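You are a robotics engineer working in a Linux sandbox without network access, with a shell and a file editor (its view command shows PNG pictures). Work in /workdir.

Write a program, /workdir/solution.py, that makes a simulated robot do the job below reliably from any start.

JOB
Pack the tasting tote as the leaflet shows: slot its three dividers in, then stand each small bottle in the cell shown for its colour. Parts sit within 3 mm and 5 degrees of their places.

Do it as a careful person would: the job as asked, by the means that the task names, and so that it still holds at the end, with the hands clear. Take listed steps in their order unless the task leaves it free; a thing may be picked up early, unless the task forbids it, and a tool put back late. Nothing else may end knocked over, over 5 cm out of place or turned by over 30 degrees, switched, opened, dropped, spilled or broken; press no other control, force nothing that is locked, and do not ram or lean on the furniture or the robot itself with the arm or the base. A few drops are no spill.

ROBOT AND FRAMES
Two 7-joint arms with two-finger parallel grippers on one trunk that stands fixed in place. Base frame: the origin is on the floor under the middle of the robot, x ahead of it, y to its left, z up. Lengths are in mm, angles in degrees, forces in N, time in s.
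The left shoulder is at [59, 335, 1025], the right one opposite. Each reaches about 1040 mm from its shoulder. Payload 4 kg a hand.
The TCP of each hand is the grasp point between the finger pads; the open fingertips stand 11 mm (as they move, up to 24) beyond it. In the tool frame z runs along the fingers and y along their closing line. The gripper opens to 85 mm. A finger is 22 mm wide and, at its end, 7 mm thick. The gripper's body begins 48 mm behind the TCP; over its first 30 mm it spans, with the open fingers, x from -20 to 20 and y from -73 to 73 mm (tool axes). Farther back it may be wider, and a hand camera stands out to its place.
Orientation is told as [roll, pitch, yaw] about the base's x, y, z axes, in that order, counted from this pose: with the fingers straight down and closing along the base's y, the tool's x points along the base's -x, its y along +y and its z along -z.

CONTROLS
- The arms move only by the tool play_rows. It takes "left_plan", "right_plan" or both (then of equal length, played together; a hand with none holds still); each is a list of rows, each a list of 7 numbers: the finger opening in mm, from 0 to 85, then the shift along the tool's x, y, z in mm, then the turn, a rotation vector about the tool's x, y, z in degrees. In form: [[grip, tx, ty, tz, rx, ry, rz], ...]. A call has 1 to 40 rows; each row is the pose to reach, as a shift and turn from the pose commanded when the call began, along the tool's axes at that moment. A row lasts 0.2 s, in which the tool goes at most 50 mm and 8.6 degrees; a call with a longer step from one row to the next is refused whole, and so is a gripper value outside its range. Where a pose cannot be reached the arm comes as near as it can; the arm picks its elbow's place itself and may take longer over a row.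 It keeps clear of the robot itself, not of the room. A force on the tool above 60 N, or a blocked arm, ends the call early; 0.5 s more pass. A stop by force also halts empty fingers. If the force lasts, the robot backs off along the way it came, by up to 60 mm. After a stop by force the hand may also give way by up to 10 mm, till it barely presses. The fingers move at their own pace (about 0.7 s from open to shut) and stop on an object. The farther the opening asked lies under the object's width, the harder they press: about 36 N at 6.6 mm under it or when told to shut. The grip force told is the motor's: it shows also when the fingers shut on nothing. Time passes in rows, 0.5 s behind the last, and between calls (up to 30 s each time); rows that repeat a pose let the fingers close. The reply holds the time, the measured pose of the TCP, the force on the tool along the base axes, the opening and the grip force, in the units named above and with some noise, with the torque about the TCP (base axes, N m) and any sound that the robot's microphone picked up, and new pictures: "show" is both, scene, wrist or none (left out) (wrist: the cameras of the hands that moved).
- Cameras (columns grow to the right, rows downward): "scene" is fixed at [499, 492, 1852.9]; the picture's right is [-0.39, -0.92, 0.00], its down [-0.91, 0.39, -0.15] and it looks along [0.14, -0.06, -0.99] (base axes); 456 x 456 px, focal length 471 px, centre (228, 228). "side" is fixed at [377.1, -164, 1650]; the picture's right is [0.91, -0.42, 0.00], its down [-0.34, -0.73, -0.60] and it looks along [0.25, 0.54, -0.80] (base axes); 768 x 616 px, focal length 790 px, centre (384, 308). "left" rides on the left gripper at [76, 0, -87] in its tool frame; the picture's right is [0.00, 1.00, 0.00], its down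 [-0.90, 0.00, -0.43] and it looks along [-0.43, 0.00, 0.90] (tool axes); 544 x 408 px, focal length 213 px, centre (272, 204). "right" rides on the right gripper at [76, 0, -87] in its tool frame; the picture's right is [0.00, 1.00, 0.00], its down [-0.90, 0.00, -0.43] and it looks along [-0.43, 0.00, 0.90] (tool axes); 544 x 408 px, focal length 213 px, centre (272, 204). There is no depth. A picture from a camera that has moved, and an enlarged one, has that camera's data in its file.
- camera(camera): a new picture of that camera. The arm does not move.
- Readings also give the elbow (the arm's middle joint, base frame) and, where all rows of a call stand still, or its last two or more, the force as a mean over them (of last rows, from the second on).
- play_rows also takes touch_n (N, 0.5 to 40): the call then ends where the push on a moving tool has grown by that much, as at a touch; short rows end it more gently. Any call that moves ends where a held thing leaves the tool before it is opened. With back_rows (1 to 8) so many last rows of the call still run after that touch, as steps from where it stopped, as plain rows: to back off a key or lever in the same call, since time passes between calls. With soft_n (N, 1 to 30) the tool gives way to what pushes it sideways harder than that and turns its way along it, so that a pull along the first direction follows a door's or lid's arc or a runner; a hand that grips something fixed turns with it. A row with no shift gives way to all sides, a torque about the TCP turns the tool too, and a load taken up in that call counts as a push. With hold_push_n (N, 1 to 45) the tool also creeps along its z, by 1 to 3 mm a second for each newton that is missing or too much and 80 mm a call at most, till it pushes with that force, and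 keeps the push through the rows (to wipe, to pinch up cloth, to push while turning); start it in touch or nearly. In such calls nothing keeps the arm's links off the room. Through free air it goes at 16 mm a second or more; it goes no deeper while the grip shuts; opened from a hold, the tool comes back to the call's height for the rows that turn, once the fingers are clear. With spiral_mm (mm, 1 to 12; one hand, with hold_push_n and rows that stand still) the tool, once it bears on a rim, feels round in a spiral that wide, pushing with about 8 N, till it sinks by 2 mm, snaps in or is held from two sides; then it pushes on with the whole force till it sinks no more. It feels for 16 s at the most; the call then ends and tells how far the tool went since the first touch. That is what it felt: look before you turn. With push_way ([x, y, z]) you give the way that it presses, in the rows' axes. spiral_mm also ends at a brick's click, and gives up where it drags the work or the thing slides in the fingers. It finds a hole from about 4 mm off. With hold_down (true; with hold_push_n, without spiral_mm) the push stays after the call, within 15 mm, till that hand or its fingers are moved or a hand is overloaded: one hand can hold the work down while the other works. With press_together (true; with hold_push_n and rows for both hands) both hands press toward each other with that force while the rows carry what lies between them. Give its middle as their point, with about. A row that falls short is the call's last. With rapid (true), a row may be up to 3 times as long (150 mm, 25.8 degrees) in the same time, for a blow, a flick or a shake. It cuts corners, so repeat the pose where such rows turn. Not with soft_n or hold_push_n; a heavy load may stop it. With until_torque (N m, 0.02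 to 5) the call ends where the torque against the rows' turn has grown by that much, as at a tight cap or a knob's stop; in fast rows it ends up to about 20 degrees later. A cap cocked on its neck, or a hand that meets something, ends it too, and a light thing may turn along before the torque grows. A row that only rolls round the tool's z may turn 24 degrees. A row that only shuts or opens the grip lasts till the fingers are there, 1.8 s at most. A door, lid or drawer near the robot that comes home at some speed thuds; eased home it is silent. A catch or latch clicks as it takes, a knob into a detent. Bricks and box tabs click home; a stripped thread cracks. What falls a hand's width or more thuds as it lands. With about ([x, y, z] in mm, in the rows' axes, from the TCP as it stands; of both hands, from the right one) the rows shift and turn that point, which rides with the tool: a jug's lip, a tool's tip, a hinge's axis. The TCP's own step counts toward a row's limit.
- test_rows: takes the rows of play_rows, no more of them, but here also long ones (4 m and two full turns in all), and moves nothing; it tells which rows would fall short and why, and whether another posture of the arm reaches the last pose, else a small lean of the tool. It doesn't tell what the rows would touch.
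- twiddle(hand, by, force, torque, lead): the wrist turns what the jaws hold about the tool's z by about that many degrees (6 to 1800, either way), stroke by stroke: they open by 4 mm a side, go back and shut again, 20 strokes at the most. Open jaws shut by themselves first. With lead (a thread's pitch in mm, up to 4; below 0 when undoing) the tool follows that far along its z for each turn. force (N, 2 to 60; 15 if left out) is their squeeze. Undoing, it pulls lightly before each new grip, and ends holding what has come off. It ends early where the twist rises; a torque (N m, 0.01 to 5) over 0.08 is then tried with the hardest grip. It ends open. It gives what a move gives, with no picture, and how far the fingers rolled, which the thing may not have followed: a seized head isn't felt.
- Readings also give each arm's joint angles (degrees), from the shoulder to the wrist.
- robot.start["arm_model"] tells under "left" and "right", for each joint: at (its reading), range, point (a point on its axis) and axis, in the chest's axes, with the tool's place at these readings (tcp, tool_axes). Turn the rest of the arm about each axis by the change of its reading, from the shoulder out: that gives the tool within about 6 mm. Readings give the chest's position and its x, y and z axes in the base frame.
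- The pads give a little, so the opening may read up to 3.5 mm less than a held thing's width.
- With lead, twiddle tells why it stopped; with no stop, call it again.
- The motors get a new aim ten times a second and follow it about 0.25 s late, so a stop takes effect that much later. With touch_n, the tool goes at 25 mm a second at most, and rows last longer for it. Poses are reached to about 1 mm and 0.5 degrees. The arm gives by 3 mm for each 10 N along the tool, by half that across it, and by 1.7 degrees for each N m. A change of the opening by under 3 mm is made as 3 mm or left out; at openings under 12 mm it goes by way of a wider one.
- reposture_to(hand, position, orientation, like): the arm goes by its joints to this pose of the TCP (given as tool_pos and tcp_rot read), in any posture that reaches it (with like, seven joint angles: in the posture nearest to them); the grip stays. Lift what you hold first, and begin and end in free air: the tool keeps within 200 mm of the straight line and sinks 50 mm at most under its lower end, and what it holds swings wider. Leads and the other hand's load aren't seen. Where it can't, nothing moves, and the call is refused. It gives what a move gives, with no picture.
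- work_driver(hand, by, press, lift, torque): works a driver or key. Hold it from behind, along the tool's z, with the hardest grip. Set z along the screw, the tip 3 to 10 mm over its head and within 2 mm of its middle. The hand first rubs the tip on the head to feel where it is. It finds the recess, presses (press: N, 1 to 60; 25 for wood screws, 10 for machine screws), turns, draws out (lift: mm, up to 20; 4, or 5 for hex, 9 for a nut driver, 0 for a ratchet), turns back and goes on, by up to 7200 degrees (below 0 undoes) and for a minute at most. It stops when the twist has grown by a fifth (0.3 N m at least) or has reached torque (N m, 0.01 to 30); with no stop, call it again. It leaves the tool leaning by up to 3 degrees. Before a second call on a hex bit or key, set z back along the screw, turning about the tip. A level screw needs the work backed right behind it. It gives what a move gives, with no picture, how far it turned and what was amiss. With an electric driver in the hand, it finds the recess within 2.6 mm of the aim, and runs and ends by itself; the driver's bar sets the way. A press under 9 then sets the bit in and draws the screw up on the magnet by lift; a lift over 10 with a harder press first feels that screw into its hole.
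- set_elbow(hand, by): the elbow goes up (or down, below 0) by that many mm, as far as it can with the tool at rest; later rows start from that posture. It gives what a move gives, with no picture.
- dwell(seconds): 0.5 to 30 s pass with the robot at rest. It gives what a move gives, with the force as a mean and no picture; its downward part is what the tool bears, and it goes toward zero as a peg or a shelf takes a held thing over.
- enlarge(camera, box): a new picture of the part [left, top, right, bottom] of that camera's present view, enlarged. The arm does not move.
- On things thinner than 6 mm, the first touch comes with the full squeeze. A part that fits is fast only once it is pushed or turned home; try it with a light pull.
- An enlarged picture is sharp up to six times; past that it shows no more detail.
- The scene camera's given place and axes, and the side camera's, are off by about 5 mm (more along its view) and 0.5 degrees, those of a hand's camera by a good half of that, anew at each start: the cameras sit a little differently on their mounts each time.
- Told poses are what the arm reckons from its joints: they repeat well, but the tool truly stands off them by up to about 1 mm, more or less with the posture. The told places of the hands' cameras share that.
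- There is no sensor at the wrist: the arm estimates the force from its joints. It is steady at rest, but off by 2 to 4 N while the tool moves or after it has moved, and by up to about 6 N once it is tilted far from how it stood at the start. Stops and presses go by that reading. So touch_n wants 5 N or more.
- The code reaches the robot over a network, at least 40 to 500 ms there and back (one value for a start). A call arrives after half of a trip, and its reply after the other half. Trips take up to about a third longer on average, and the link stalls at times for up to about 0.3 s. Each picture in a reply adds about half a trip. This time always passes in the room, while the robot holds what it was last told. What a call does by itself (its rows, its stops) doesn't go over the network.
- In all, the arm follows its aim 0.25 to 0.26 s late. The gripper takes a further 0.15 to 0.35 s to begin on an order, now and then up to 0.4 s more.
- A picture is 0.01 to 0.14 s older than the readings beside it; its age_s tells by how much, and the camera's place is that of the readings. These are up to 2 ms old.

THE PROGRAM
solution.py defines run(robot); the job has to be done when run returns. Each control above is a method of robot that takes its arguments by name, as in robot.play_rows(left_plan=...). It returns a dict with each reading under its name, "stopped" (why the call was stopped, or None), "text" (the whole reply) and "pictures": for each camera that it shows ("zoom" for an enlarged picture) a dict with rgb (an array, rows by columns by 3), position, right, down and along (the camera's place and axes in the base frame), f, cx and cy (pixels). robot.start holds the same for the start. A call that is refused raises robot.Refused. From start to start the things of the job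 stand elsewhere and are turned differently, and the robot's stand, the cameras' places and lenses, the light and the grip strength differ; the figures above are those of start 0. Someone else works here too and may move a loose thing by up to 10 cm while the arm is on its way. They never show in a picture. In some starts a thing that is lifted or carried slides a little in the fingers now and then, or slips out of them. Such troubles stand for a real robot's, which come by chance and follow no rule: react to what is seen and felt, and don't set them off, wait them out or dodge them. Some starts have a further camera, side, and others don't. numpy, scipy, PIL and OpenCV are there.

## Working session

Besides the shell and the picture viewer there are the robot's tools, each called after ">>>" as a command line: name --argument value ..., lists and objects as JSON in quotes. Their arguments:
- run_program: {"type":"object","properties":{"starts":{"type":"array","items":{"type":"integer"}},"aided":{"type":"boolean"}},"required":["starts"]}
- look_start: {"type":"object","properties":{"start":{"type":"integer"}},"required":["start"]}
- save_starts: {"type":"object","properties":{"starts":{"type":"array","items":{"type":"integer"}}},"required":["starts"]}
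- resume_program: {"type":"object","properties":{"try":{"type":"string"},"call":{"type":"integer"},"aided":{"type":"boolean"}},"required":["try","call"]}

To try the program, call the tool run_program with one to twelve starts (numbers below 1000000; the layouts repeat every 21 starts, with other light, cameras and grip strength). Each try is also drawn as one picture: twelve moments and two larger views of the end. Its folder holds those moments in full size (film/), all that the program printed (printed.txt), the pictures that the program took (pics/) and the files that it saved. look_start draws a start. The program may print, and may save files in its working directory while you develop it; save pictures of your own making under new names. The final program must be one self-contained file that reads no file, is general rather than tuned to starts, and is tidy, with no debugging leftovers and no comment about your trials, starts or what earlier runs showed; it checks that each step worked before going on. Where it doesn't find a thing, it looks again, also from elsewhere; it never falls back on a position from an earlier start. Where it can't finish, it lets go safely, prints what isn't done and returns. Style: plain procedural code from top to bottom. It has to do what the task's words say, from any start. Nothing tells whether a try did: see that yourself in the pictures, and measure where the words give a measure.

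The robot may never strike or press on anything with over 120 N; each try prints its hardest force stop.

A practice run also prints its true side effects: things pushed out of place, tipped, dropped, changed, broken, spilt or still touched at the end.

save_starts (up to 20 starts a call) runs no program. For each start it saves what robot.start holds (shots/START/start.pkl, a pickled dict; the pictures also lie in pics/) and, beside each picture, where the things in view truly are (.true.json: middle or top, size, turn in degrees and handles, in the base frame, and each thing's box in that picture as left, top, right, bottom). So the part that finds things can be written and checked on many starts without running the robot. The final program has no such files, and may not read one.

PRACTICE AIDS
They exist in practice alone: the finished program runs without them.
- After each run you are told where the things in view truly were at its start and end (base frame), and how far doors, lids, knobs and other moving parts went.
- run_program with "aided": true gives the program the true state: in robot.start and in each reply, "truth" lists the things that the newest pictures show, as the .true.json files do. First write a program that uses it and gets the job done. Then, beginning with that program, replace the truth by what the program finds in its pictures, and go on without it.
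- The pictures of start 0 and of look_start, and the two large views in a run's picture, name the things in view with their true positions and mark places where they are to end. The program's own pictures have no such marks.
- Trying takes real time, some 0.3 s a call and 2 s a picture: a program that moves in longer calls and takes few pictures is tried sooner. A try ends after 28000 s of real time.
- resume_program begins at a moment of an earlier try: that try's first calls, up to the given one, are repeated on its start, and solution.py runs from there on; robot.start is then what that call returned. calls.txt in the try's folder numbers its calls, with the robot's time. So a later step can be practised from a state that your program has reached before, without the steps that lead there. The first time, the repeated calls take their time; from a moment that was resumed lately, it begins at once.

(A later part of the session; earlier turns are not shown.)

```bash
cd /workdir; cat dev/p1_base.py dev/p2_move.py
```

```text
"""Pack the tasting tote: three dividers into their grooves, then six bottles into their cells.

The left hand does the work. The right hand stands aside, and its camera shows how each part
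hangs in the left fingers. Lengths are in mm and angles in degrees. A pose is a 4 x 4 matrix.
"""
from itertools import product
from types import SimpleNamespace

import cv2
import numpy as np
from scipy.ndimage import gaussian_filter1d, maximum_filter1d, uniform_filter1d
from scipy.spatial.transform import Rotation

# The parts, each in its own frame: origin in the middle of its underside, z up.
# The tote's long side runs along x, and its label faces -y.
TOTE_X, TOTE_Y, TOTE_Z, TOTE_WALL, TOTE_FLOOR = 93.5, 65.0, 88.0, 10.0, 8.0
PITCH = 57.0
STAND_FLOOR, STAND_PITCH = 8.0, 45.0
OUTLINE = {
    "short": [(-59.5, 0), (59.5, 0), (59.5, 95), (54.5, 100), (-54.5, 100), (-59.5, 95)],
    "long": [(-88, 0), (88, 0), (88, 95), (51, 115), (20, 122), (-20, 122), (-51, 115), (-88, 95)],
}
SLOTS = {"short": [(0, 50, 94)], "long": [(-PITCH / 2, 10, 51), (PITCH / 2, 10, 51)]}
BODY_R, CAP_R = 24.6, 12.8
EXTENT = {"tote": (TOTE_X + 12, TOTE_Y, TOTE_Z), "stand": (75.0, 59.5, 28.0), "short": (59.5, 2.0, 100.0),
          "long": (88.0, 2.0, 122.0), "bottle": (BODY_R, BODY_R, 185.0)}

# The table's height, and the part of it that is searched.
TABLE, X_RANGE, Y_RANGE = 740.0, (480, 980), (-160, 900)
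WORK_AREA = list(product(X_RANGE, Y_RANGE, (TABLE, TABLE + 190)))

# What things look like in shade and light, once a picture is balanced on the table's colour.
MATERIAL = {"tote": "wood", "stand": "wood", "short": "board", "long": "board", "bottle": "glass"}
COLOURS = ("red", "orange", "yellow", "green", "blue", "purple")
PAINTS = {
    "table": [(92, 106, 116), (60, 69, 75)],
    "wood": [(127, 105, 70), (180, 152, 108), (72, 56, 32)],
    "board": [(65, 44, 25), (43, 27, 11), (108, 76, 50)],
    "dark": [(29, 31, 26), (10, 12, 6), (30, 27, 17), (52, 52, 48), (44, 23, 31)],
    "paper": [(205, 202, 188), (115, 112, 102)],
    "red": [(149, 54, 49), (118, 32, 28), (170, 100, 94)],
    "orange": [(137, 69, 17), (183, 114, 65), (166, 90, 34), (225, 155, 100)],
    "yellow": [(131, 105, 14), (185, 162, 75), (166, 137, 32), (218, 210, 130)],
    "green": [(92, 140, 88), (32, 69, 30), (62, 122, 60)],
    "blue": [(80, 105, 155), (22, 40, 72), (45, 77, 135), (130, 148, 195)],
    "purple": [(75, 42, 90), (45, 25, 54), (105, 78, 118)],
}

# The robot.
SHOULDER = np.array([59.0, 335.0, 1025.0])
UPPER_ARM, FOREARM, WRIST = 421.0, 314.5, 309.4
MAX_STRETCH, STEEPEST, MAX_BEND = 729.0, 80.0, 112.0
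MOUNT_DOUBT = (2.5, 2.5, 3.5, 0.3, 0.3, 0.3)
OPENING = {"short": 14.0, "long": 18.0, "bottle": 40.0, "tote": 24.0}
DITHER = [(0, 0), (0, 0), (0, 1), (0, -1), (1.5, 0), (-1.5, 0), (0, 0)]
SAFE_HEIGHT, HEADROOM = TABLE + 265, 25.0
READY = {"right": ([540, -350, 1300], [0, 75, -110], [-45, 24, -11, 71, -69, 103, 99]),
         "left": ([560, 600, 1150], [0, 20, 180], [-37, 23, -5, 62, -9, 79, 34])}
LOOKOUTS = [[(560, 600, 20), (560, 330, 22), (560, 60, 25)], [(650, 150, 35), (520, 400, 10), (600, 680, 30)]]


class Trouble(Exception):
    """A step failed in a way that the program cannot put right."""


# ---------------------------------------------------------------- geometry

def frame(x=0.0, y=0.0, z=0.0, yaw=0.0):
    c, s = np.cos(np.radians(yaw)), np.sin(np.radians(yaw))
    return np.array([[c, -s, 0, x], [s, c, 0, y], [0, 0, 1, z], [0, 0, 0, 1.0]])


def nudge(d):
    """The pose of a shift d[:3] and a turn by the rotation vector d[3:], or one for each row of d."""
    d = np.asarray(d, float)
    pose = np.tile(np.eye(4), d.shape[:-1] + (1, 1))
    pose[..., :3, :3] = Rotation.from_rotvec(np.radians(d[..., 3:])).as_matrix()
    pose[..., :3, 3] = d[..., :3]
    return pose


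def offset(a, b):
    """Shift and rotation vector that lead from pose a to pose b, in the axes of a."""
    d = np.linalg.inv(a) @ b
    return np.r_[d[:3, 3], Rotation.from_matrix(d[:3, :3]).as_rotvec(degrees=True)]


def apply(pose, points):
    return np.asarray(points, float) @ pose[:3, :3].T + pose[:3, 3]


def raised(pose, dz):
    return frame(z=dz) @ pose


def withdrawn(pose, distance):
    """The tool's pose, shifted upwards as steeply as the plane between its pads allows."""
    up = np.array([0, 0, 1.0]) - pose[2, 1] * pose[:3, 1]
    return frame(*(distance * up / max(np.linalg.norm(up), 1e-6))) @ pose


def heading(pose):
    """The compass direction of a pose's x axis."""
    return np.degrees(np.arctan2(pose[1, 0], pose[0, 0]))


def bearing(origin, point):
    return np.degrees(np.arctan2(point[1] - origin[1], point[0] - origin[0]))


def wrap(angle, period=360.0):
    return (angle + period / 2) % period - period / 2


def blend(a, b, t):
    """The pose part way from a to b. It never turns through the back."""
    tilt_a, tilt_b = (np.linalg.inv(frame(*p[:3, 3], heading(p))) @ p for p in (a, b))
    level = frame(*(a[:3, 3] + t * (b[:3, 3] - a[:3, 3])), heading(a) + t * (heading(b) - heading(a)))
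    return level @ tilt_a @ nudge(t * offset(tilt_a, tilt_b))


def hand_pose(point, azimuth, lean):
    """The fingers point down and lean towards the azimuth; the camera is on that side."""
    return frame(*point, azimuth) @ nudge([0, 0, 0, 0, -lean, 0]) @ np.diag([1.0, -1, -1, 1])


# ---------------------------------------------------------------- solids

def box(pose, centre, half):
    return np.linalg.inv(pose @ frame(*centre)), np.array(half, float), False


def drum(pose, radius, low, high):
    return (np.linalg.inv(pose @ frame(z=(low + high) / 2)),
            np.array([radius, radius, (high - low) / 2]), True)


def solids(kind, pose):
    if kind == "bottle":
        return [drum(pose, BODY_R, 0, 120), drum(pose, 19, 120, 133), drum(pose, CAP_R, 133, 185)]
    if kind == "short":
        return [box(pose, (0, 0, 50), (59.5, 2, 50))]
    if kind == "long":
        return [box(pose, (0, 0, z / 2), (x, 2, z / 2)) for x, z in ((88, 99), (72, 110), (50, 122))]
    if kind == "stand":
        x, y, z = EXTENT[kind]
        return [box(pose, (0, 0, z / 2), (x, y, z / 2))]
    t, z = TOTE_WALL / 2, TOTE_Z / 2
    return ([box(pose, (0, s * (TOTE_Y - t), z), (TOTE_X, t, z)) for s in (-1, 1)]
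            + [box(pose, (s * (TOTE_X - t), 0, z), (t, TOTE_Y, z)) for s in (-1, 1)]
            + [box(pose, (s * (TOTE_X + 6), 0, 66), (6, 42, 8)) for s in (-1, 1)])


def stand_slots():
    """The poses of the dividers in their stand, where they lean a little."""
    return [nudge([0, k * STAND_PITCH, STAND_FLOOR, -2, 0, 0]) for k in (-1, 0, 1)]


def where(thing):
    """A thing's pose in the base frame. Its own pose counts from what it is on."""
    return thing.pose if thing.on is None else where(thing.on) @ thing.pose


def fallen(thing):
    """Whether a thing is neither in a slot, seat or hand nor upright on the table."""
    return thing.on is None and (thing.kind in OUTLINE or thing.pose[2, 2] < 0.99)


def known(w):
    return [t for t in [w.tote, w.stand] + w.parts if t.pose is not None and (t.on is None or t.on.pose is not None)]


def neighbours(w, thing):
    """All other things whose place is known, but for those that go with this one or are in the fingers."""
    return [t for t in known(w) if t is not thing and t.on is not thing and t.on is not w.grip]


def solids_of(things):
    return [solid for thing in things for solid in solids(thing.kind, where(thing))]


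def surroundings(w, without=None):
    return solids_of(t for t in known(w) if t is not without)


def hand_balls(opening):
    """The gripper, its camera and the wrist as balls (x, y, z, radius) in the tool frame."""
    y = opening / 2
    knuckle = np.sqrt(57.5 ** 2 - (y - 5.7) ** 2) - 77.5
    balls = []
    for s in (-1, 1):
        for x in (-7.5, 0, 7.5):
            balls += [(x, s * (y + 3.5), knuckle + z, 3.7) for z in range(41, 6, -6)]
            balls += [(x, s * (y + 10), knuckle + z, 3.7) for z in range(34, 3, -6)]
        for t in np.linspace(0, 1, 6):
            balls += [(x, s * ((y + 7.5) * (1 - t) + 13.2 * t), knuckle * (1 - t) - 77.5 * t, 7)
                      for x in (-13, 0, 13)]
            balls += [(x, s * ((y + 27.5) * (1 - t) + 62 * t), (knuckle - 6.5) * (1 - t) - 72 * t, 7)
                      for x in (-7, 7)]
        balls += [(0, s * (y + 17), knuckle - 3, 8), (0, s * 45, -82, 18), (0, s * 15, -68, 20),
                  (62, s * 22, -160, 28), (-48, s * 10, -88, 22)]
    balls += [(0, 0, -68, 20), (0, 0, -100, 40), (-48, 0, -112, 26), (84, 0, -102, 22), (55, 0, -112, 14)]
    balls += [(0, 0, z, 47) for z in range(-140, -321, -30)]
    return np.array(balls)


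def part_balls(kind):
    """A part as balls in its own frame."""
    if kind == "bottle":
        ring = [(20 * np.cos(a), 20 * np.sin(a), 4, 4.6) for a in np.arange(12) * np.pi / 6]
        return np.array(ring + [(0, 0, z, BODY_R) for z in range(25, 116, 15)]
                        + [(0, 0, z, CAP_R) for z in (145, 160, 172)])
    half = OUTLINE[kind][1][0] - 2
    return np.array([(x, 0, z, 2.0) for x in np.linspace(-half, half, 11) for z in range(2, 100, 19)])


def placed(pose, balls):
    return np.c_[apply(pose, balls[:, :3]), balls[:, 3]]


def gaps(balls, solid):
    inverse, half, is_round = solid
    q = np.abs(apply(inverse, balls[:, :3]))
    q = np.c_[np.hypot(q[:, 0], q[:, 1]), q[:, 2]] - half[1:] if is_round else q - half
    return np.linalg.norm(np.maximum(q, 0), axis=1) + np.minimum(q.max(1), 0) - balls[:, 3]


def clearance(balls, obstacles):
    """The least gap between the balls and the solids."""
    return min(gaps(balls, solid).min() for solid in obstacles)


def rise_needed(balls, obstacles):
    """How far each ball has to rise to pass well over the table and the solids beneath it."""
    floor = np.full(len(balls), TABLE)
    for solid in obstacles:
        pose = np.linalg.inv(solid[0])
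        beneath = gaps(balls * (1, 1, 0, 1) + (0, 0, pose[2, 3], 0), solid) < 13
        floor[beneath] = np.maximum(floor[beneath], pose[2, 3] + np.abs(pose[2, :3]) @ solid[1])
    return floor + HEADROOM - balls[:, 2] + balls[:, 3]


def ranges(eye, rays, obstacles):
    """How many times its own length each ray goes from the eye before it meets a solid."""
    nearest = np.full(len(rays), 1e6)
    for inverse, half, is_round in obstacles:
        a, d = apply(inverse, eye), inverse[:3, :3] @ rays.T + 1e-9
        t0, t1 = (-half - a)[:, None] / d, (half - a)[:, None] / d
        enter, leave = np.maximum(np.minimum(t0, t1).max(0), 0), np.maximum(t0, t1).min(0)
        hit = enter < leave
        if is_round:
            enter = np.clip(-(a[:2] @ d[:2]) / (d[:2] ** 2).sum(0), enter, leave)
            hit &= np.hypot(*(a[:2, None] + enter * d[:2])) < half[0]
        nearest[hit] = np.minimum(nearest, enter)[hit]
    return nearest


def hidden(eye, points, obstacles, balls):
    """Which of the points a solid or a ball hides from the eye."""
    length = np.linalg.norm(points - eye, axis=1)
    centres = balls[:, :3] - eye
    along = (points - eye) / length[:, None] @ centres.T
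    crossed = ((centres ** 2).sum(1) - along ** 2 < balls[:, 3] ** 2) & (along > 0) & (along < length[:, None])
    return crossed.any(1) | (ranges(eye, points - eye, obstacles) < 1 - 1 / length)
# ---------------------------------------------------------------- moving

def note(w, reply):
    """Keep the newest readings."""
    for hand in (w.left, w.right):
        if hand.name + "_tool_pos" in reply:
            turn = Rotation.from_euler("xyz", reply[hand.name + "_tcp_rot"], degrees=True)
            hand.pose = frame(*reply[hand.name + "_tool_pos"])
            hand.pose[:3, :3] = turn.as_matrix() @ np.diag([-1.0, 1, -1])
            hand.width = reply[hand.name + "_grip_width"]


def move(w, path, grip, speed=40.0, hand=None, **options):
    """Go through the poses on straight lines, at speed mm a row. Returns why the arm stopped short, or None."""
    hand = hand or w.left
    steps, last = [], hand.aim
    for goal in path:
        d = offset(last, goal)
        count = int(np.ceil(max(np.linalg.norm(d[:3]) / speed, np.linalg.norm(d[3:]) / 8, 0.5)))
        steps += [last @ nudge(d * (k + 1) / count) for k in range(count)]
        last = goal
    while steps:
        rows = []
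        while steps and len(rows) < 38 and (not rows or np.linalg.norm(rows[-1][4:]) < 150):
            last = steps.pop(0)
            rows.append([float(grip), *offset(hand.aim, last).tolist()])
        reply = w.robot.play_rows(**{hand.name + "_plan": rows + rows[-1:] * 2}, **options)
        note(w, reply)
        lag = offset(last, hand.pose)
        if reply["stopped"] or np.linalg.norm(lag[:3]) > 6 or np.linalg.norm(lag[3:]) > 2.5:
            hand.aim = hand.pose
            return reply["stopped"] or "the pose is out of reach"
        hand.aim = last @ nudge(lag * 0.4)
    return None


def must_move(w, path, grip, speed=40.0, hand=None):
    stopped = move(w, path, grip, speed, hand)
    if stopped:
        raise Trouble(f"the arm was stopped on its way: {stopped}")


def set_grip(w, grip):
    """Open or shut the left fingers where they are. Returns the opening."""
    note(w, w.robot.play_rows(left_plan=[[float(grip), 0, 0, 0, 0, 0, 0]] * 3))
    return w.left.width


def rise(w, grip):
    """Lift the empty left hand above everything."""
    heights = np.linspace(0, SAFE_HEIGHT - w.left.aim[2, 3], 5)
    if heights[-1] > 5:
        must_move(w, [within_reach(raised(w.left.aim, h)) for h in heights[1:]], grip)


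def travel(w, goal):
    """Take the empty left hand, open, to a pose above everything."""
    rise(w, w.left.width)
    start, goal = w.left.aim, within_reach(goal)
    d = offset(start, goal)
    count = int(max(np.linalg.norm(d[:3]) / 70, np.linalg.norm(d[3:]) / 15, abs(heading(goal) - heading(start)) / 15))
    must_move(w, [within_reach(blend(start, goal, t)) for t in np.linspace(0, 1, count + 2)[1:]], 85)


def get_ready(w, hand):
    """Lift a hand and take the arm to its working posture."""
    must_move(w, [raised(hand.aim, max(0, SAFE_HEIGHT + 95 - hand.aim[2, 3]))], 85, hand=hand)
    position, orientation, joints = READY[hand.name]
    note(w, w.robot.reposture_to(hand=hand.name, position=position, orientation=orientation, like=joints))
    hand.aim = hand.pose


# ---------------------------------------------------------------- planning

def wrist_offset(pose):
    return pose[:3, 3] - WRIST * pose[:3, 2] - SHOULDER


def wrist_bend(pose):
    """The angle between the forearm and the fingers, with the elbow up."""
    d = wrist_offset(pose)
    length = min(np.linalg.norm(d), UPPER_ARM + FOREARM - 1)
    inner = np.arccos(np.clip((FOREARM ** 2 + length ** 2 - UPPER_ARM ** 2) / (2 * FOREARM * length), -1, 1))
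    slope = np.arcsin(np.clip(d[2] / length, -1, 1)) - inner
    forearm = np.r_[d[:2] / np.hypot(d[0], d[1]) * np.cos(slope), np.sin(slope)]
    return np.degrees(np.arccos(np.clip(forearm @ pose[:3, 2], -1, 1)))


def within_reach(pose):
    """The pose, shifted level so that the arm is not stretched out, upright, or bent too far at the wrist."""
    d = wrist_offset(pose)
    level = np.hypot(d[0], d[1])
    elbow = UPPER_ARM * np.array([np.cos(np.radians(STEEPEST)), np.sin(np.radians(STEEPEST))])
    nearest = elbow[0] + np.sqrt(max(0, FOREARM ** 2 - (d[2] - elbow[1]) ** 2))
    farthest = np.sqrt(max(0, MAX_STRETCH ** 2 - d[2] ** 2))
    for inwards in range(0, 100, 5):
        shifted = frame(*(d[:2] * ((np.clip(level, nearest, farthest) - inwards) / level - 1))) @ pose
        if wrist_bend(shifted) < MAX_BEND:
            break
    return shifted


def strain(pose):
    """A cost for postures near the arm's limits."""
    d, bend = wrist_offset(pose), wrist_bend(pose)
    length, twist = np.linalg.norm(d), abs(wrap(heading(pose) - bearing((0, 0), d)))
    return (max(0, length - 700) * 0.15 + max(0, 330 - length) * 0.3 + max(0, 25 - bend)
            + max(0, bend - 105) * 3 + max(0, twist - 100) + twist * 0.03)


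def column(pose, straight):
    """Poses from one straight upwards and then on to a safe height, or None where out of reach."""
    if abs(wrap(heading(pose) - bearing(SHOULDER, pose[:3, 3]))) > 115 or abs(pose[2, 1]) > 0.85:
        return None
    poses = [withdrawn(pose, distance) for distance in (0, 20, straight)]
    if not all(np.allclose(within_reach(p), p) for p in poses):
        return None
    heights = np.linspace(0, max(HEADROOM, SAFE_HEIGHT - poses[2][2, 3]), 4)
    return poses + [within_reach(raised(poses[2], h)) for h in heights[1:]]


def column_cost(poses, opening, obstacles):
    """How poor a column is for the open hand."""
    if poses is None:
        return np.inf
    hand = hand_balls(opening)
    balls = np.vstack([placed(p, hand) for p in poses])
    gap = min(clearance(balls, obstacles), (balls[:, 2] - balls[:, 3]).min() - TABLE)
    drawn = np.linalg.norm(poses[-1][:2, 3] - poses[2][:2, 3])
    if gap < 1.5:
        return np.inf
    return (max(0, 10 - gap) ** 2 * 0.5 + drawn * 0.3 + 30 * abs(poses[0][2, 1])
            + max(strain(poses[0]), strain(poses[-1])) + 0.5 * strain(poses[2]))


def grasps(part):
    """The tool's possible poses in a part's frame, as (cost, pose, opening). A fallen part is offered more."""
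    opening = OPENING[part.kind]
    if part.kind == "bottle" and fallen(part):
        return [(0.2 * abs(abs(lean) - 60) + back, hand_pose((0, 0, z), 0, lean) @ frame(z=-back), width)
                for z, width in ((85, 64), (50, 64), (170, opening)) for back in (3, 13)
                for lean in range(-135, 136, 15) if abs(lean) >= 30]
    if part.kind == "bottle":
        return [(0.5 * abs(lean - 25) + 10 - depth, hand_pose((-2, 0, 185 - depth), 0, lean), opening)
                for lean in range(10, 61, 5) for depth in (10, 4)]
    top = np.array(OUTLINE[part.kind][2:])[::-1]
    leans, xs, depths = range(0, 51, 5), (0, -15, 15), (6, 0)
    if fallen(part):
        leans, xs, depths = range(-50, 51, 10), np.linspace(top[0, 0] + 13, top[-1, 0] - 13, 9), (6, 0, -10)
    return [(0.4 * abs(lean - 5) + 0.6 * abs(x) + 2 * (6 - depth),
             hand_pose((x, 0, np.interp(x, *top.T) - depth), 0, lean), opening)
            for lean in leans for x in xs for depth in depths]


def nearest_way(kind, pose, like):
    """Of the poses that leave a part looking the same, the one turned most like the given pose."""
    turn = heading(np.linalg.inv(pose) @ like)
    return pose @ frame(yaw=turn if kind == "bottle" else turn - wrap(turn, 180))


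def entry_height(kind):
    """How far above its seat a part hangs just clear of what it goes into."""
    return {"short": TOTE_Z - TOTE_FLOOR, "long": EXTENT["short"][2], "bottle": EXTENT["long"][2]}[kind] + 8


def best_column(kind, places, grasp, opening, straight, obstacles):
    """The cheapest column over one of the places, with the part turned any way that looks the same: (cost, poses)."""
    columns = [column(place @ frame(yaw=turn) @ grasp, straight)
               for place in places for turn in range(0, 360, 15 if kind == "bottle" else 180)]
    costs = [column_cost(poses, opening, obstacles) for poses in columns]
    return min(costs), columns[int(np.argmin(costs))]


def free_spots(w, part, lying):
    """A few poses for a bottle on the bare table, with room around it."""
    spots = [frame(x, y, TABLE) for x in range(X_RANGE[0] + 60, 760, 50) for y in range(0, 750, 50)]
    if lying:
        spots = [spot @ frame(40, 0, BODY_R, turn) @ nudge([-90, 0, 0, 0, 90, 0])
                 for spot in spots for turn in range(90, 271, 45)]
    obstacles = surroundings(w, without=part)
    room = np.array([min(clearance(placed(spot, part_balls("bottle")), obstacles), 70) for spot in spots])
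    distances = np.linalg.norm([spot[:2, 3] - where(part)[:2, 3] for spot in spots], axis=1)
    return [spots[k] for k in np.argsort(distances - 12 * room)[:8]]


def plan_move(w, part, places, entry):
    """Choose one grasp that serves both for taking the part and for setting it in one of the places."""
    obstacles = surroundings(w, without=part)
    around = surroundings(w) if fallen(part) else obstacles
    lift = entry_height(part.kind) if part.on is w.tote or fallen(part) and part.kind != "bottle" else 40
    best, least = None, np.inf
    for cost, grasp, opening in sorted(grasps(part), key=lambda g: g[0]):
        if cost >= least:
            break
        take_cost, take = best_column(part.kind, [where(part)], grasp, opening, lift, around)
        if cost + take_cost < least:
            put_cost, put = best_column(part.kind, places, grasp, opening, entry, obstacles)
            if cost + take_cost + put_cost < least:
                least = cost + take_cost + put_cost
                best = SimpleNamespace(grasp=grasp, opening=opening, take=take, lift=lift,
                                       goal=put[0] @ np.linalg.inv(grasp))
    return best


def plan_part(w, part):
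    """Plan a part's way to its seat, or None. A bottle that cannot go there directly goes to a better spot."""
    plan = None
    if part.kind != "bottle" or not fallen(part):
        plan = plan_move(w, part, [w.tote.pose @ part.seat], entry_height(part.kind))
    if part.kind == "bottle":
        for lying in (False, True):
            plan = plan or plan_move(w, part, free_spots(w, part, lying), 40)
    return plan


def route(start, goal, radius, obstacles, count):
    """Points of a smooth, short way over the table that passes over other things as little as it can."""
    t = np.linspace(0, 1, count)[:, None]
    sizes = np.linspace(0, 0.5 * np.linalg.norm(goal - start), 400)[:, None, None]
    first, second = np.random.default_rng(0).normal(size=(2, 400, 1, 2)) * sizes
    ways = start + t * (goal - start) + 3 * t * (1 - t) * ((1 - t) * first + t * second)
    balls = np.insert(ways, [2, 2], [TABLE + HEADROOM + radius, radius + 3], axis=2)
    toll = 1 + (rise_needed(balls.reshape(-1, 4), obstacles).reshape(-1, count) / 60) ** 2
    toll += 10 * ((ways[..., 0] < X_RANGE[0] + 40) | (ways[..., 0] > max(start[0], goal[0]) + 40))
    lengths = np.linalg.norm(np.gradient(ways, axis=1), axis=2)
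    return ways[np.argmin((toll * lengths).sum(1))]


def carry_path(w, part, start, goal):
    """Tool poses that carry the held part low over the bare table, and higher where things stand."""
    obstacles = surroundings(w, without=part)
    balls = np.vstack([hand_balls(w.left.width), placed(w.grip.pose @ part.pose, part_balls(part.kind))])
    turn = max(np.linalg.norm(offset(start, goal)[3:]), abs(heading(goal) - heading(start)))
    count = 3 + int(np.linalg.norm(goal[:2, 3] - start[:2, 3]) / 20 + turn / 20)
    points = route(start[:2, 3], goal[:2, 3], EXTENT[part.kind][0], obstacles, count)
    poses = [blend(start, goal, t) for t in np.linspace(-0.25, 1.1, count).clip(0, 1)]
    along = np.r_[0, np.cumsum(np.linalg.norm(np.diff(points, axis=0), axis=1))]
    needed = np.r_[start[2, 3], np.full(count - 2, TABLE), goal[2, 3]]
    for _ in range(4):
        heights = maximum_filter1d((needed - 3 * np.abs(along - along[:, None])).max(1), 3)
        for pose, point, height in zip(poses, points, heights):
            pose[:3, 3] = *point, height
        path = [within_reach(pose) for pose in poses]
        needs = rise_needed(np.vstack([placed(pose, balls) for pose in path]), obstacles).reshape(count, -1).max(1)
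        needed = np.where(needs > 0, heights + needs, needed)
    return path + [goal]
```

```bash
cd /workdir; cat dev/p3_cam.py
```

```text
# ---------------------------------------------------------------- pictures

def camera_pose(picture):
    pose = frame(*picture["position"])
    axes = np.array([picture["right"], picture["down"], picture["along"]]).T
    pose[:3, :3] = Rotation.from_matrix(axes).as_matrix()
    return pose


def look(w, hand, around=None):
    """Take a picture with a hand's camera, enlarged so that it just holds the given points."""
    if around is None:
        return make_view(w, hand, w.robot.camera(camera=hand.name)["pictures"][hand.name])
    first = w.robot.start["pictures"][hand.name]
    q = apply(np.linalg.inv(hand.pose @ hand.camera), around)
    pixels = q[:, :2] / np.maximum(q[:, 2:], 1) * first["f"] + (first["cx"], first["cy"])
    full = np.array(first["rgb"].shape[1::-1], float)
    half = full / 2 * np.clip((np.ptp(pixels, axis=0) / full).max(), 1 / 6, 1)
    if half[0] > 0.45 * full[0]:
        return look(w, hand)
    middle = np.clip((pixels.min(0) + pixels.max(0)) / 2, half, full - half)
    reply = w.robot.enlarge(camera=hand.name, box=np.r_[middle - half, middle + half].tolist())
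    return make_view(w, hand, reply["pictures"]["zoom"])


def make_view(w, hand, picture):
    """A picture ready for use. Its place is taken from the tool's, since the two move as one."""
    told = camera_pose(picture)
    told[:3, 3] = (hand.pose @ hand.camera)[:3, 3]
    view = SimpleNamespace(hand=hand, told=told, rgb=picture["rgb"].astype(np.float32), paints=None,
                           f=picture["f"], centre=np.array([picture["cx"], picture["cy"]]) - 0.5,
                           fingers=placed(w.left.pose, hand_balls(w.left.width)),
                           free=(picture["rgb"].max(2) < 252).astype(np.float32))
    pixels, q = project(view, view.fingers[:, :3])
    for (u, v), depth, radius in zip(pixels, q[:, 2], view.fingers[:, 3]):
        if depth > 1.5 * radius:
            cv2.circle(view.free, (int(u), int(v)), int(1.15 * radius * view.f / depth), 0, -1)
    palm, _ = project(view, apply(hand.pose, (20, 0, -48)))
    view.free[max(0, int(palm[1])):] = 0
    return view


def eye_pose(view):
    return view.told @ view.hand.mount


def project(view, points):
    """The pixels of points, and the points in the camera's frame."""
    q = apply(np.linalg.inv(eye_pose(view)), points)
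    return q[..., :2] / np.maximum(q[..., 2:], 1) * view.f + view.centre, q


def inside(view, pixels, margin=0):
    return ((pixels >= margin) & (pixels <= np.array(view.rgb.shape[1::-1]) - 1 - margin)).all(-1)


def sample(image, pixels):
    """The image's values at an array of pixels (rows, columns, 2)."""
    return cv2.remap(image, pixels.astype(np.float32), None, cv2.INTER_LINEAR, borderMode=cv2.BORDER_REPLICATE)


def bounds(thing, margin):
    """The corners of a box around a thing."""
    x, y, z = EXTENT[thing.kind]
    return apply(where(thing), [(i * (x + margin), j * (y + margin), k)
                                for i in (-1, 1) for j in (-1, 1) for k in (-margin / 2, z + margin / 2)])


# ---------------------------------------------------------------- finding things by colour

def balance(view):
    """Take a camera's colour gains from the table top, the bluer part of the work area."""
    pixels, _ = project(view, np.mgrid[X_RANGE[0]:X_RANGE[1]:10, Y_RANGE[0]:Y_RANGE[1]:10, TABLE:TABLE + 1]
                        .reshape(3, -1).T)
    colours = sample(view.rgb, pixels[None, inside(view, pixels)])[0]
    blueness = (colours[:, 2] - colours[:, 0]) / (colours.sum(1) + 60)
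    view.hand.gain = np.array(PAINTS["table"][0]) / np.median(colours[blueness > np.percentile(blueness, 40)], 0)


def tint(rgb):
    """Two measures of hue and a weak one of brightness."""
    return np.log(np.asarray(rgb, np.float32) + 10) @ np.float32([[1, 0, 0.1], [-1, -1, 0.1], [0, 1, 0.1]])


def paint(view, names):
    """For each pixel, how likely it shows one of the named paints."""
    if view.paints is None:
        seen = tint(cv2.GaussianBlur(view.rgb, None, 0.7) * view.hand.gain)
        miss = np.array([np.min([((seen - t) ** 2).sum(-1) for t in tint(shades)], 0)
                         for shades in PAINTS.values()])
        odds = np.exp((miss.min(0) - miss) / 0.01)
        view.paints = dict(zip(PAINTS, odds / odds.sum(0)))
    if tuple(names) not in view.paints:
        view.paints[tuple(names)] = sum(view.paints[name] for name in names)
    return view.paints[tuple(names)]


def screen(w, views, thing):
    """Note for each pixel how far a thing can be told there: others may hide it, or look like it."""
    others = neighbours(w, thing)
    alike = [t for t in others if MATERIAL[t.kind] == MATERIAL[thing.kind] != "glass"]
    for view in views:
        eye, (height, width) = eye_pose(view), view.free.shape
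        pixels = np.stack(np.meshgrid(np.arange(1, width, 3), np.arange(1, height, 3)), -1)
        rays = np.insert((pixels.reshape(-1, 2) - view.centre) / view.f, 2, 1, axis=1) @ eye[:3, :3].T
        depth, twin = (ranges(eye[:3, 3], rays, solids_of(things)).reshape(pixels.shape[:2])
                       for things in (others, alike))
        depth = cv2.erode(depth * (twin > 1e5), np.ones((3, 3)))
        depth = cv2.resize(depth, (width, height), interpolation=cv2.INTER_NEAREST) * view.free
        view.limit = np.pad(depth[1:-1, 1:-1], 1)


def likeness(views, marks, poses):
    """For each pose, how well the groups of marks (points, paints) fall on their paints. Unseen, it is 0.3."""
    if len(poses) > 4000:
        return np.concatenate([likeness(views, marks, poses[k:k + 4000]) for k in range(0, len(poses), 4000)])
    total = 0
    for points, names in marks:
        hits = seen = 0
        for view in views:
            into = (np.linalg.inv(eye_pose(view)) @ poses)[:, :3].astype(np.float32)
            q = into @ np.c_[points, np.ones(len(points))].T.astype(np.float32)
            pixels = q[:, :2] / np.maximum(q[:, 2:], 1) * view.f + view.centre[:, None] + 0.5
            u, v = (pixels[:, k].clip(0, view.limit.shape[1 - k] - 1).astype(int) for k in (0, 1))
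            shown = (0 < q[:, 2]) & (q[:, 2] < view.limit[v, u])
            hits = hits + (paint(view, names)[v, u] * shown).sum(1)
            seen = seen + shown.sum(1)
        unseen = np.maximum(0.5 * len(views) * len(points) - seen, 0)
        total += len(points) * (hits + 0.3 * unseen) / (seen + unseen)
    return total / sum(len(points) for points, _ in marks)


def pose_grid(xs, ys, z, yaws):
    poses = np.array([frame(z=z, yaw=yaw) for yaw in yaws])[None].repeat(len(xs) * len(ys), 0)
    poses[:, :, :2, 3] = np.stack(np.meshgrid(xs, ys), -1).reshape(-1, 1, 2)
    return poses.reshape(-1, 4, 4)


def climb(views, marks, pose, spread):
    """Improve a pose by trying ever smaller changes. Returns the score and the pose."""
    random = np.random.default_rng(0)
    for scale in (1, 0.7, 0.5, 0.35, 0.25, 0.15):
        steps = random.normal(size=(300, 6)) * spread * scale
        scores = likeness(views, marks, pose @ nudge(steps))
        pose = pose @ nudge(steps[np.argsort(scores)[-15:]].mean(0))
    return likeness(views, marks, pose[None])[0], pose


def search(views, marks, poses, spread=(6, 6, 0, 0, 0, 5)):
    """The best score and pose, starting from a list of rough poses."""
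    scores = likeness(views, marks, poses)
    found = []
    for _ in range(4):
        best = poses[np.argmax(scores)]
        found.append(climb(views, marks, best, np.array(spread)))
        scores[(np.linalg.norm(poses[:, :3, 3] - best[:3, 3], axis=1) < 25)
               & (np.abs(poses[:, :3, :3] - best[:3, :3]).max((1, 2)) < 0.5)] = 0
    return max(found, key=lambda f: f[0])


def ring(radius, z, count=8):
    angles = np.arange(count) * 2 * np.pi / count
    return np.c_[radius * np.cos(angles), radius * np.sin(angles), np.full(count, z)]


def border(corners, step):
    """Points along a closed polygon."""
    corners = np.array(corners, float)
    return np.vstack([np.linspace(a, b, int(np.ceil(np.linalg.norm(b - a) / step)), endpoint=False)
                      for a, b in zip(corners, np.roll(corners, -1, 0))])


def rectangle(x, y, z):
    return [(-x, -y, z), (x, -y, z), (x, y, z), (-x, y, z)]


def marks(w, thing):
    """Points on a thing, each with the paints that may show there."""
    if thing.kind == "bottle":
        return [(np.vstack([ring(9, 183), ring(9, 166), ring(9, 148)]), [thing.colour]),
                (ring(21, 108), [thing.colour, "dark"]), (ring(18, 20), [thing.colour, "dark", "paper"])]
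    if thing.kind in OUTLINE:
        middle = np.array([0, 0, EXTENT[thing.kind][2] / 2])
        edge = border([(x, 0, z) for x, z in OUTLINE[thing.kind]], 35) - middle
        return [(middle + np.vstack([edge * 0.9, edge[::2] * 0.55]), ["board"]),
                (middle + edge * 1.15, [name for name in PAINTS if name != "board"])]
    x, y, z = (TOTE_X, TOTE_Y, TOTE_Z) if thing.kind == "tote" else EXTENT["stand"]
    carried = [part for part in w.parts if part.on is thing]
    names = ["wood"] + ["board"] * bool(carried)
    names += [name for part in carried if part.kind == "bottle" for name in (part.colour, "dark")]
    found = [(np.vstack([border(rectangle(x - 3, y - 3, z), 30), border(rectangle(x - 4, y - 4, 4), 60),
                         rectangle(x / 2, y / 2, z)]), list(set(names)))]
    for part in carried:
        points, names = marks(w, part)[0]
        found.append((apply(part.pose, points[points[:, 2] > z]), names))
        if thing.kind == "stand" and part.kind == "long":
            ears = [(x, 0, height) for x in (-82, -74, 74, 82) for height in (10, 35, 60, 85)]
            found.append((apply(frame(yaw=180) @ part.pose, ears), [name for name in PAINTS if name != "board"]))
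    return found


# ---------------------------------------------------------------- measuring things by their edges

def line(a, b):
    a, b = np.array(a, float), np.array(b, float)
    count = max(7, int(np.linalg.norm(b - a) / 2.5))
    return a + (b - a) * ((np.arange(count) + 1) / (count + 1))[:, None]


def prism_edges(corners, depth, eye):
    """The edges of a convex prism that face the eye."""
    corners, depth = np.array(corners, float), np.array(depth, float)
    following = np.roll(corners, -1, 0)
    outward = np.cross(following - corners, depth)
    outward *= np.sign(((corners - corners.mean(0)) * outward).sum(1))[:, None]
    side_seen = ((eye - corners) * outward).sum(1) > 0
    edges = []
    for shift, face_seen in ((0, (eye - corners[0]) @ depth < 0), (depth, (eye - corners[0] - depth) @ depth > 0)):
        edges += [line(a + shift, b + shift) for a, b, seen in zip(corners, following, side_seen) if seen or face_seen]
    return edges + [line(a, a + depth) for a, seen in zip(corners, side_seen ^ np.roll(side_seen, 1)) if seen]


def bottle_edges(eye):
    """The top of the cap, the sides of cap and body, and the bands around them."""
    towards, distance = np.arctan2(eye[1], eye[0]), np.hypot(eye[0], eye[1])

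    def arc(radius, z, first, last):
        angles = towards + np.linspace(first, last, int(radius * (last - first) / 2.5) + 3)
        return np.c_[radius * np.cos(angles), radius * np.sin(angles), np.full(len(angles), z)]

    edges = [arc(CAP_R, 185, -3.1, 3.1)]
    for radius, top, bands in ((CAP_R, 185, [140]), (BODY_R, 100, [2.5, 22, 97.5])):
        half = np.arccos(min(1, radius / distance))
        if distance - radius > 0.2 * (eye[2] - top):
            edges += [arc(radius, z, -0.85 * half, 0.85 * half) for z in bands]
            edges += [line(end, (*end[:2], top)) for end in arc(radius, bands[0], -half, half)[[0, -1]]]
    if eye[2] - 103 > 3 * distance:
        edges += [arc(BODY_R, 103, 1.0, 2.3), arc(BODY_R, 103, -2.3, -1.0)]
    return edges


def edges(kind, eye):
    """A thing's edges as rows of points in its own frame, as seen from the eye."""
    if kind == "bottle":
        return bottle_edges(eye)
    if kind in OUTLINE:
        slots = [line((x + side, np.copysign(2, eye[1]), low), (x + side, np.copysign(2, eye[1]), high))
                 for x, low, high in SLOTS[kind] for side in (-2.6, 2.6)]
        return prism_edges([(x, -2, z) for x, z in OUTLINE[kind]], (0, 4, 0), eye) + slots * bool(abs(eye[1]) > 60)
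    x, y, z = (TOTE_X, TOTE_Y, TOTE_Z) if kind == "tote" else EXTENT["stand"]
    return prism_edges(rectangle(x, y, 0), (0, 0, z), eye)


def leverage(view, pose, points, normals):
    """How far edge points move across their edges, in pixels, as the thing and as the camera moves."""
    _, q = project(view, apply(pose, points))
    pull = np.c_[normals, -(normals * q[:, :2]).sum(1) / q[:, 2]] * (view.f / q[:, 2:])
    own = pull @ eye_pose(view)[:3, :3].T @ pose[:3, :3]
    return np.c_[own, np.radians(np.cross(points, own))], -np.c_[pull, np.radians(np.cross(q, pull))]


def scan(w, view, thing, pieces, reach):
    """Read the contrast across the visible edges of pieces that move with a thing, up to reach mm away."""
    pose, eye = where(thing), eye_pose(view)[:3, 3]
    scale = view.f / np.linalg.norm(bounds(pieces[0], 0).mean(0) - eye)
    steps = np.arange(-int(2 * reach * scale) - 8, int(2 * reach * scale) + 9) / 2
    rows = []
    for piece in pieces:
        place = where(piece)
        lines = [apply(place, e) for e in edges(piece.kind, apply(np.linalg.inv(place), eye))]
        blocked = hidden(eye, np.vstack(lines), surroundings(w, piece), view.fingers)
        for points, unseen in zip(lines, np.split(blocked, np.cumsum([len(e) for e in lines]))):
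            pixels, q = project(view, points)
            along = np.gradient(pixels, axis=0)
            length = np.linalg.norm(along, axis=1)
            seen = ~unseen & inside(view, pixels, 3) & (q[:, 2] > 30)
            seen &= length > 0.2 * scale * np.linalg.norm(points[1] - points[0])
            if seen.sum() < 3:
                continue
            normals = along[seen, ::-1] * (1, -1) / length[seen, None]
            colours = sample(view.rgb, pixels[seen, None] + steps[:, None] * normals[:, None])
            slope = gaussian_filter1d(uniform_filter1d(colours, 3, axis=0), 2, axis=1, order=1)
            contrast = 2 * np.linalg.norm(slope, axis=2) / (colours.mean((1, 2))[:, None] + 25)
            rows.append((apply(np.linalg.inv(pose), points[seen]), normals, (normals * pixels[seen]).sum(1), contrast))
    if not rows:
        return None
    points, normals, levels, contrast = (np.concatenate(column) for column in zip(*rows))
    return SimpleNamespace(view=view, points=points, normals=normals, levels=levels, contrast=contrast,
                           steps=steps, scale=scale)


def lock_on(w, views, thing, pieces, spread):
    """Move a thing, within the spread, to where most of its edges lie on edges in the pictures."""
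    spread = np.array(spread, float)
    lever = np.array([1, 1, 1, 2, 2, 1.6])
    axes = [np.linspace(-s, s, 2 * int(s * k) + 1) * (s * k >= 1) for s, k in zip(spread, lever)]
    tries = np.stack(np.meshgrid(*axes), -1).reshape(-1, 6)
    score = -1e-3 * np.abs(tries).sum(1)
    for found in filter(None, (scan(w, view, thing, pieces, (spread * lever).sum()) for view in views)):
        strength = gaussian_filter1d(found.contrast / (found.contrast + 0.06), found.scale, axis=1)
        for row, rates in zip(strength, leverage(found.view, where(thing), found.points, found.normals)[0]):
            score += row.take(np.rint(2 * (tries @ rates - found.steps[0])).astype(int), mode="clip")
    thing.pose = thing.pose @ nudge(tries[np.argmax(score)])


def match(found):
    """Shift each scanned point's level onto the nearest clear edge, and weigh it."""
    c = found.contrast
    peaks = (c[:, 1:-1] > c[:, :-2]) & (c[:, 1:-1] >= c[:, 2:]) & (c[:, 1:-1] > 0.02)
    appeal = peaks * np.sqrt(c[:, 1:-1]) * np.exp(-0.5 * (found.steps[1:-1] / (1 + found.scale)) ** 2)
    k = appeal.argmax(1) + 1
    before, peak, after = (c[np.arange(len(c)), k + i] for i in (-1, 0, 1))
    part = ((after - before) / np.maximum(2 * (2 * peak - before - after), 1e-9)).clip(-0.5, 0.5)
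    found.levels = found.levels + found.steps[k] + part / 2
    found.weights = peaks.any(1) * peak / (peak + 0.03)
    return found


def adjust(thing, matches, doubt, hands=(), looseness=1.0):
    """Least squares for a thing's pose, and for some hands' camera mounts, near their present values.

    Returns the share of the edge points that fit."""
    prior = 1 / np.maximum(np.r_[doubt, looseness * np.tile(MOUNT_DOUBT, len(hands))], 1e-4) ** 2
    moved, fitting = np.zeros(len(prior)), [[False]]
    for softness in (6, 3, 1.5, 1, 1):
        normal, gain, fitting = np.diag(prior), -prior * moved, [[False]]
        for found in matches:
            pose, noise = where(thing), 0.4 + 0.3 * found.scale
            pixels, _ = project(found.view, apply(pose, found.points))
            miss = (found.levels - (pixels * found.normals).sum(1)) / noise
            by_thing, by_camera = leverage(found.view, pose, found.points, found.normals)
            rows = np.hstack([by_thing] + [by_camera * (hand is found.view.hand) for hand in hands]) / noise
            weights = 0.1 * found.weights / (1 + (miss / softness) ** 2)
            normal += rows.T @ (rows * weights[:, None])
            gain += rows.T @ (miss * weights)
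            fitting.append((np.abs(miss) < 1.5) & (found.weights > 0))
        step = np.linalg.solve(normal, gain)
        moved += step
        thing.pose = thing.pose @ nudge(step[:6])
        for hand, change in zip(hands, step[6:].reshape(-1, 6)):
            hand.mount = hand.mount @ nudge(change)
    return np.concatenate(fitting).mean()


def edge_matches(w, views, thing, pieces):
    return [match(found) for found in (scan(w, view, thing, pieces, 2) for view in views) if found]


def measure(w, views, thing, spread, pieces=None):
    """Fit a thing to its edges. The spread tells how far it may be off, along and about its axes.

    Returns the share of its edges that are found."""
    pieces = pieces or [thing]
    lock_on(w, views, thing, pieces, spread)
    for _ in range(3):
        share = adjust(thing, edge_matches(w, views, thing, pieces), np.array(spread) / 2)
    return share
```

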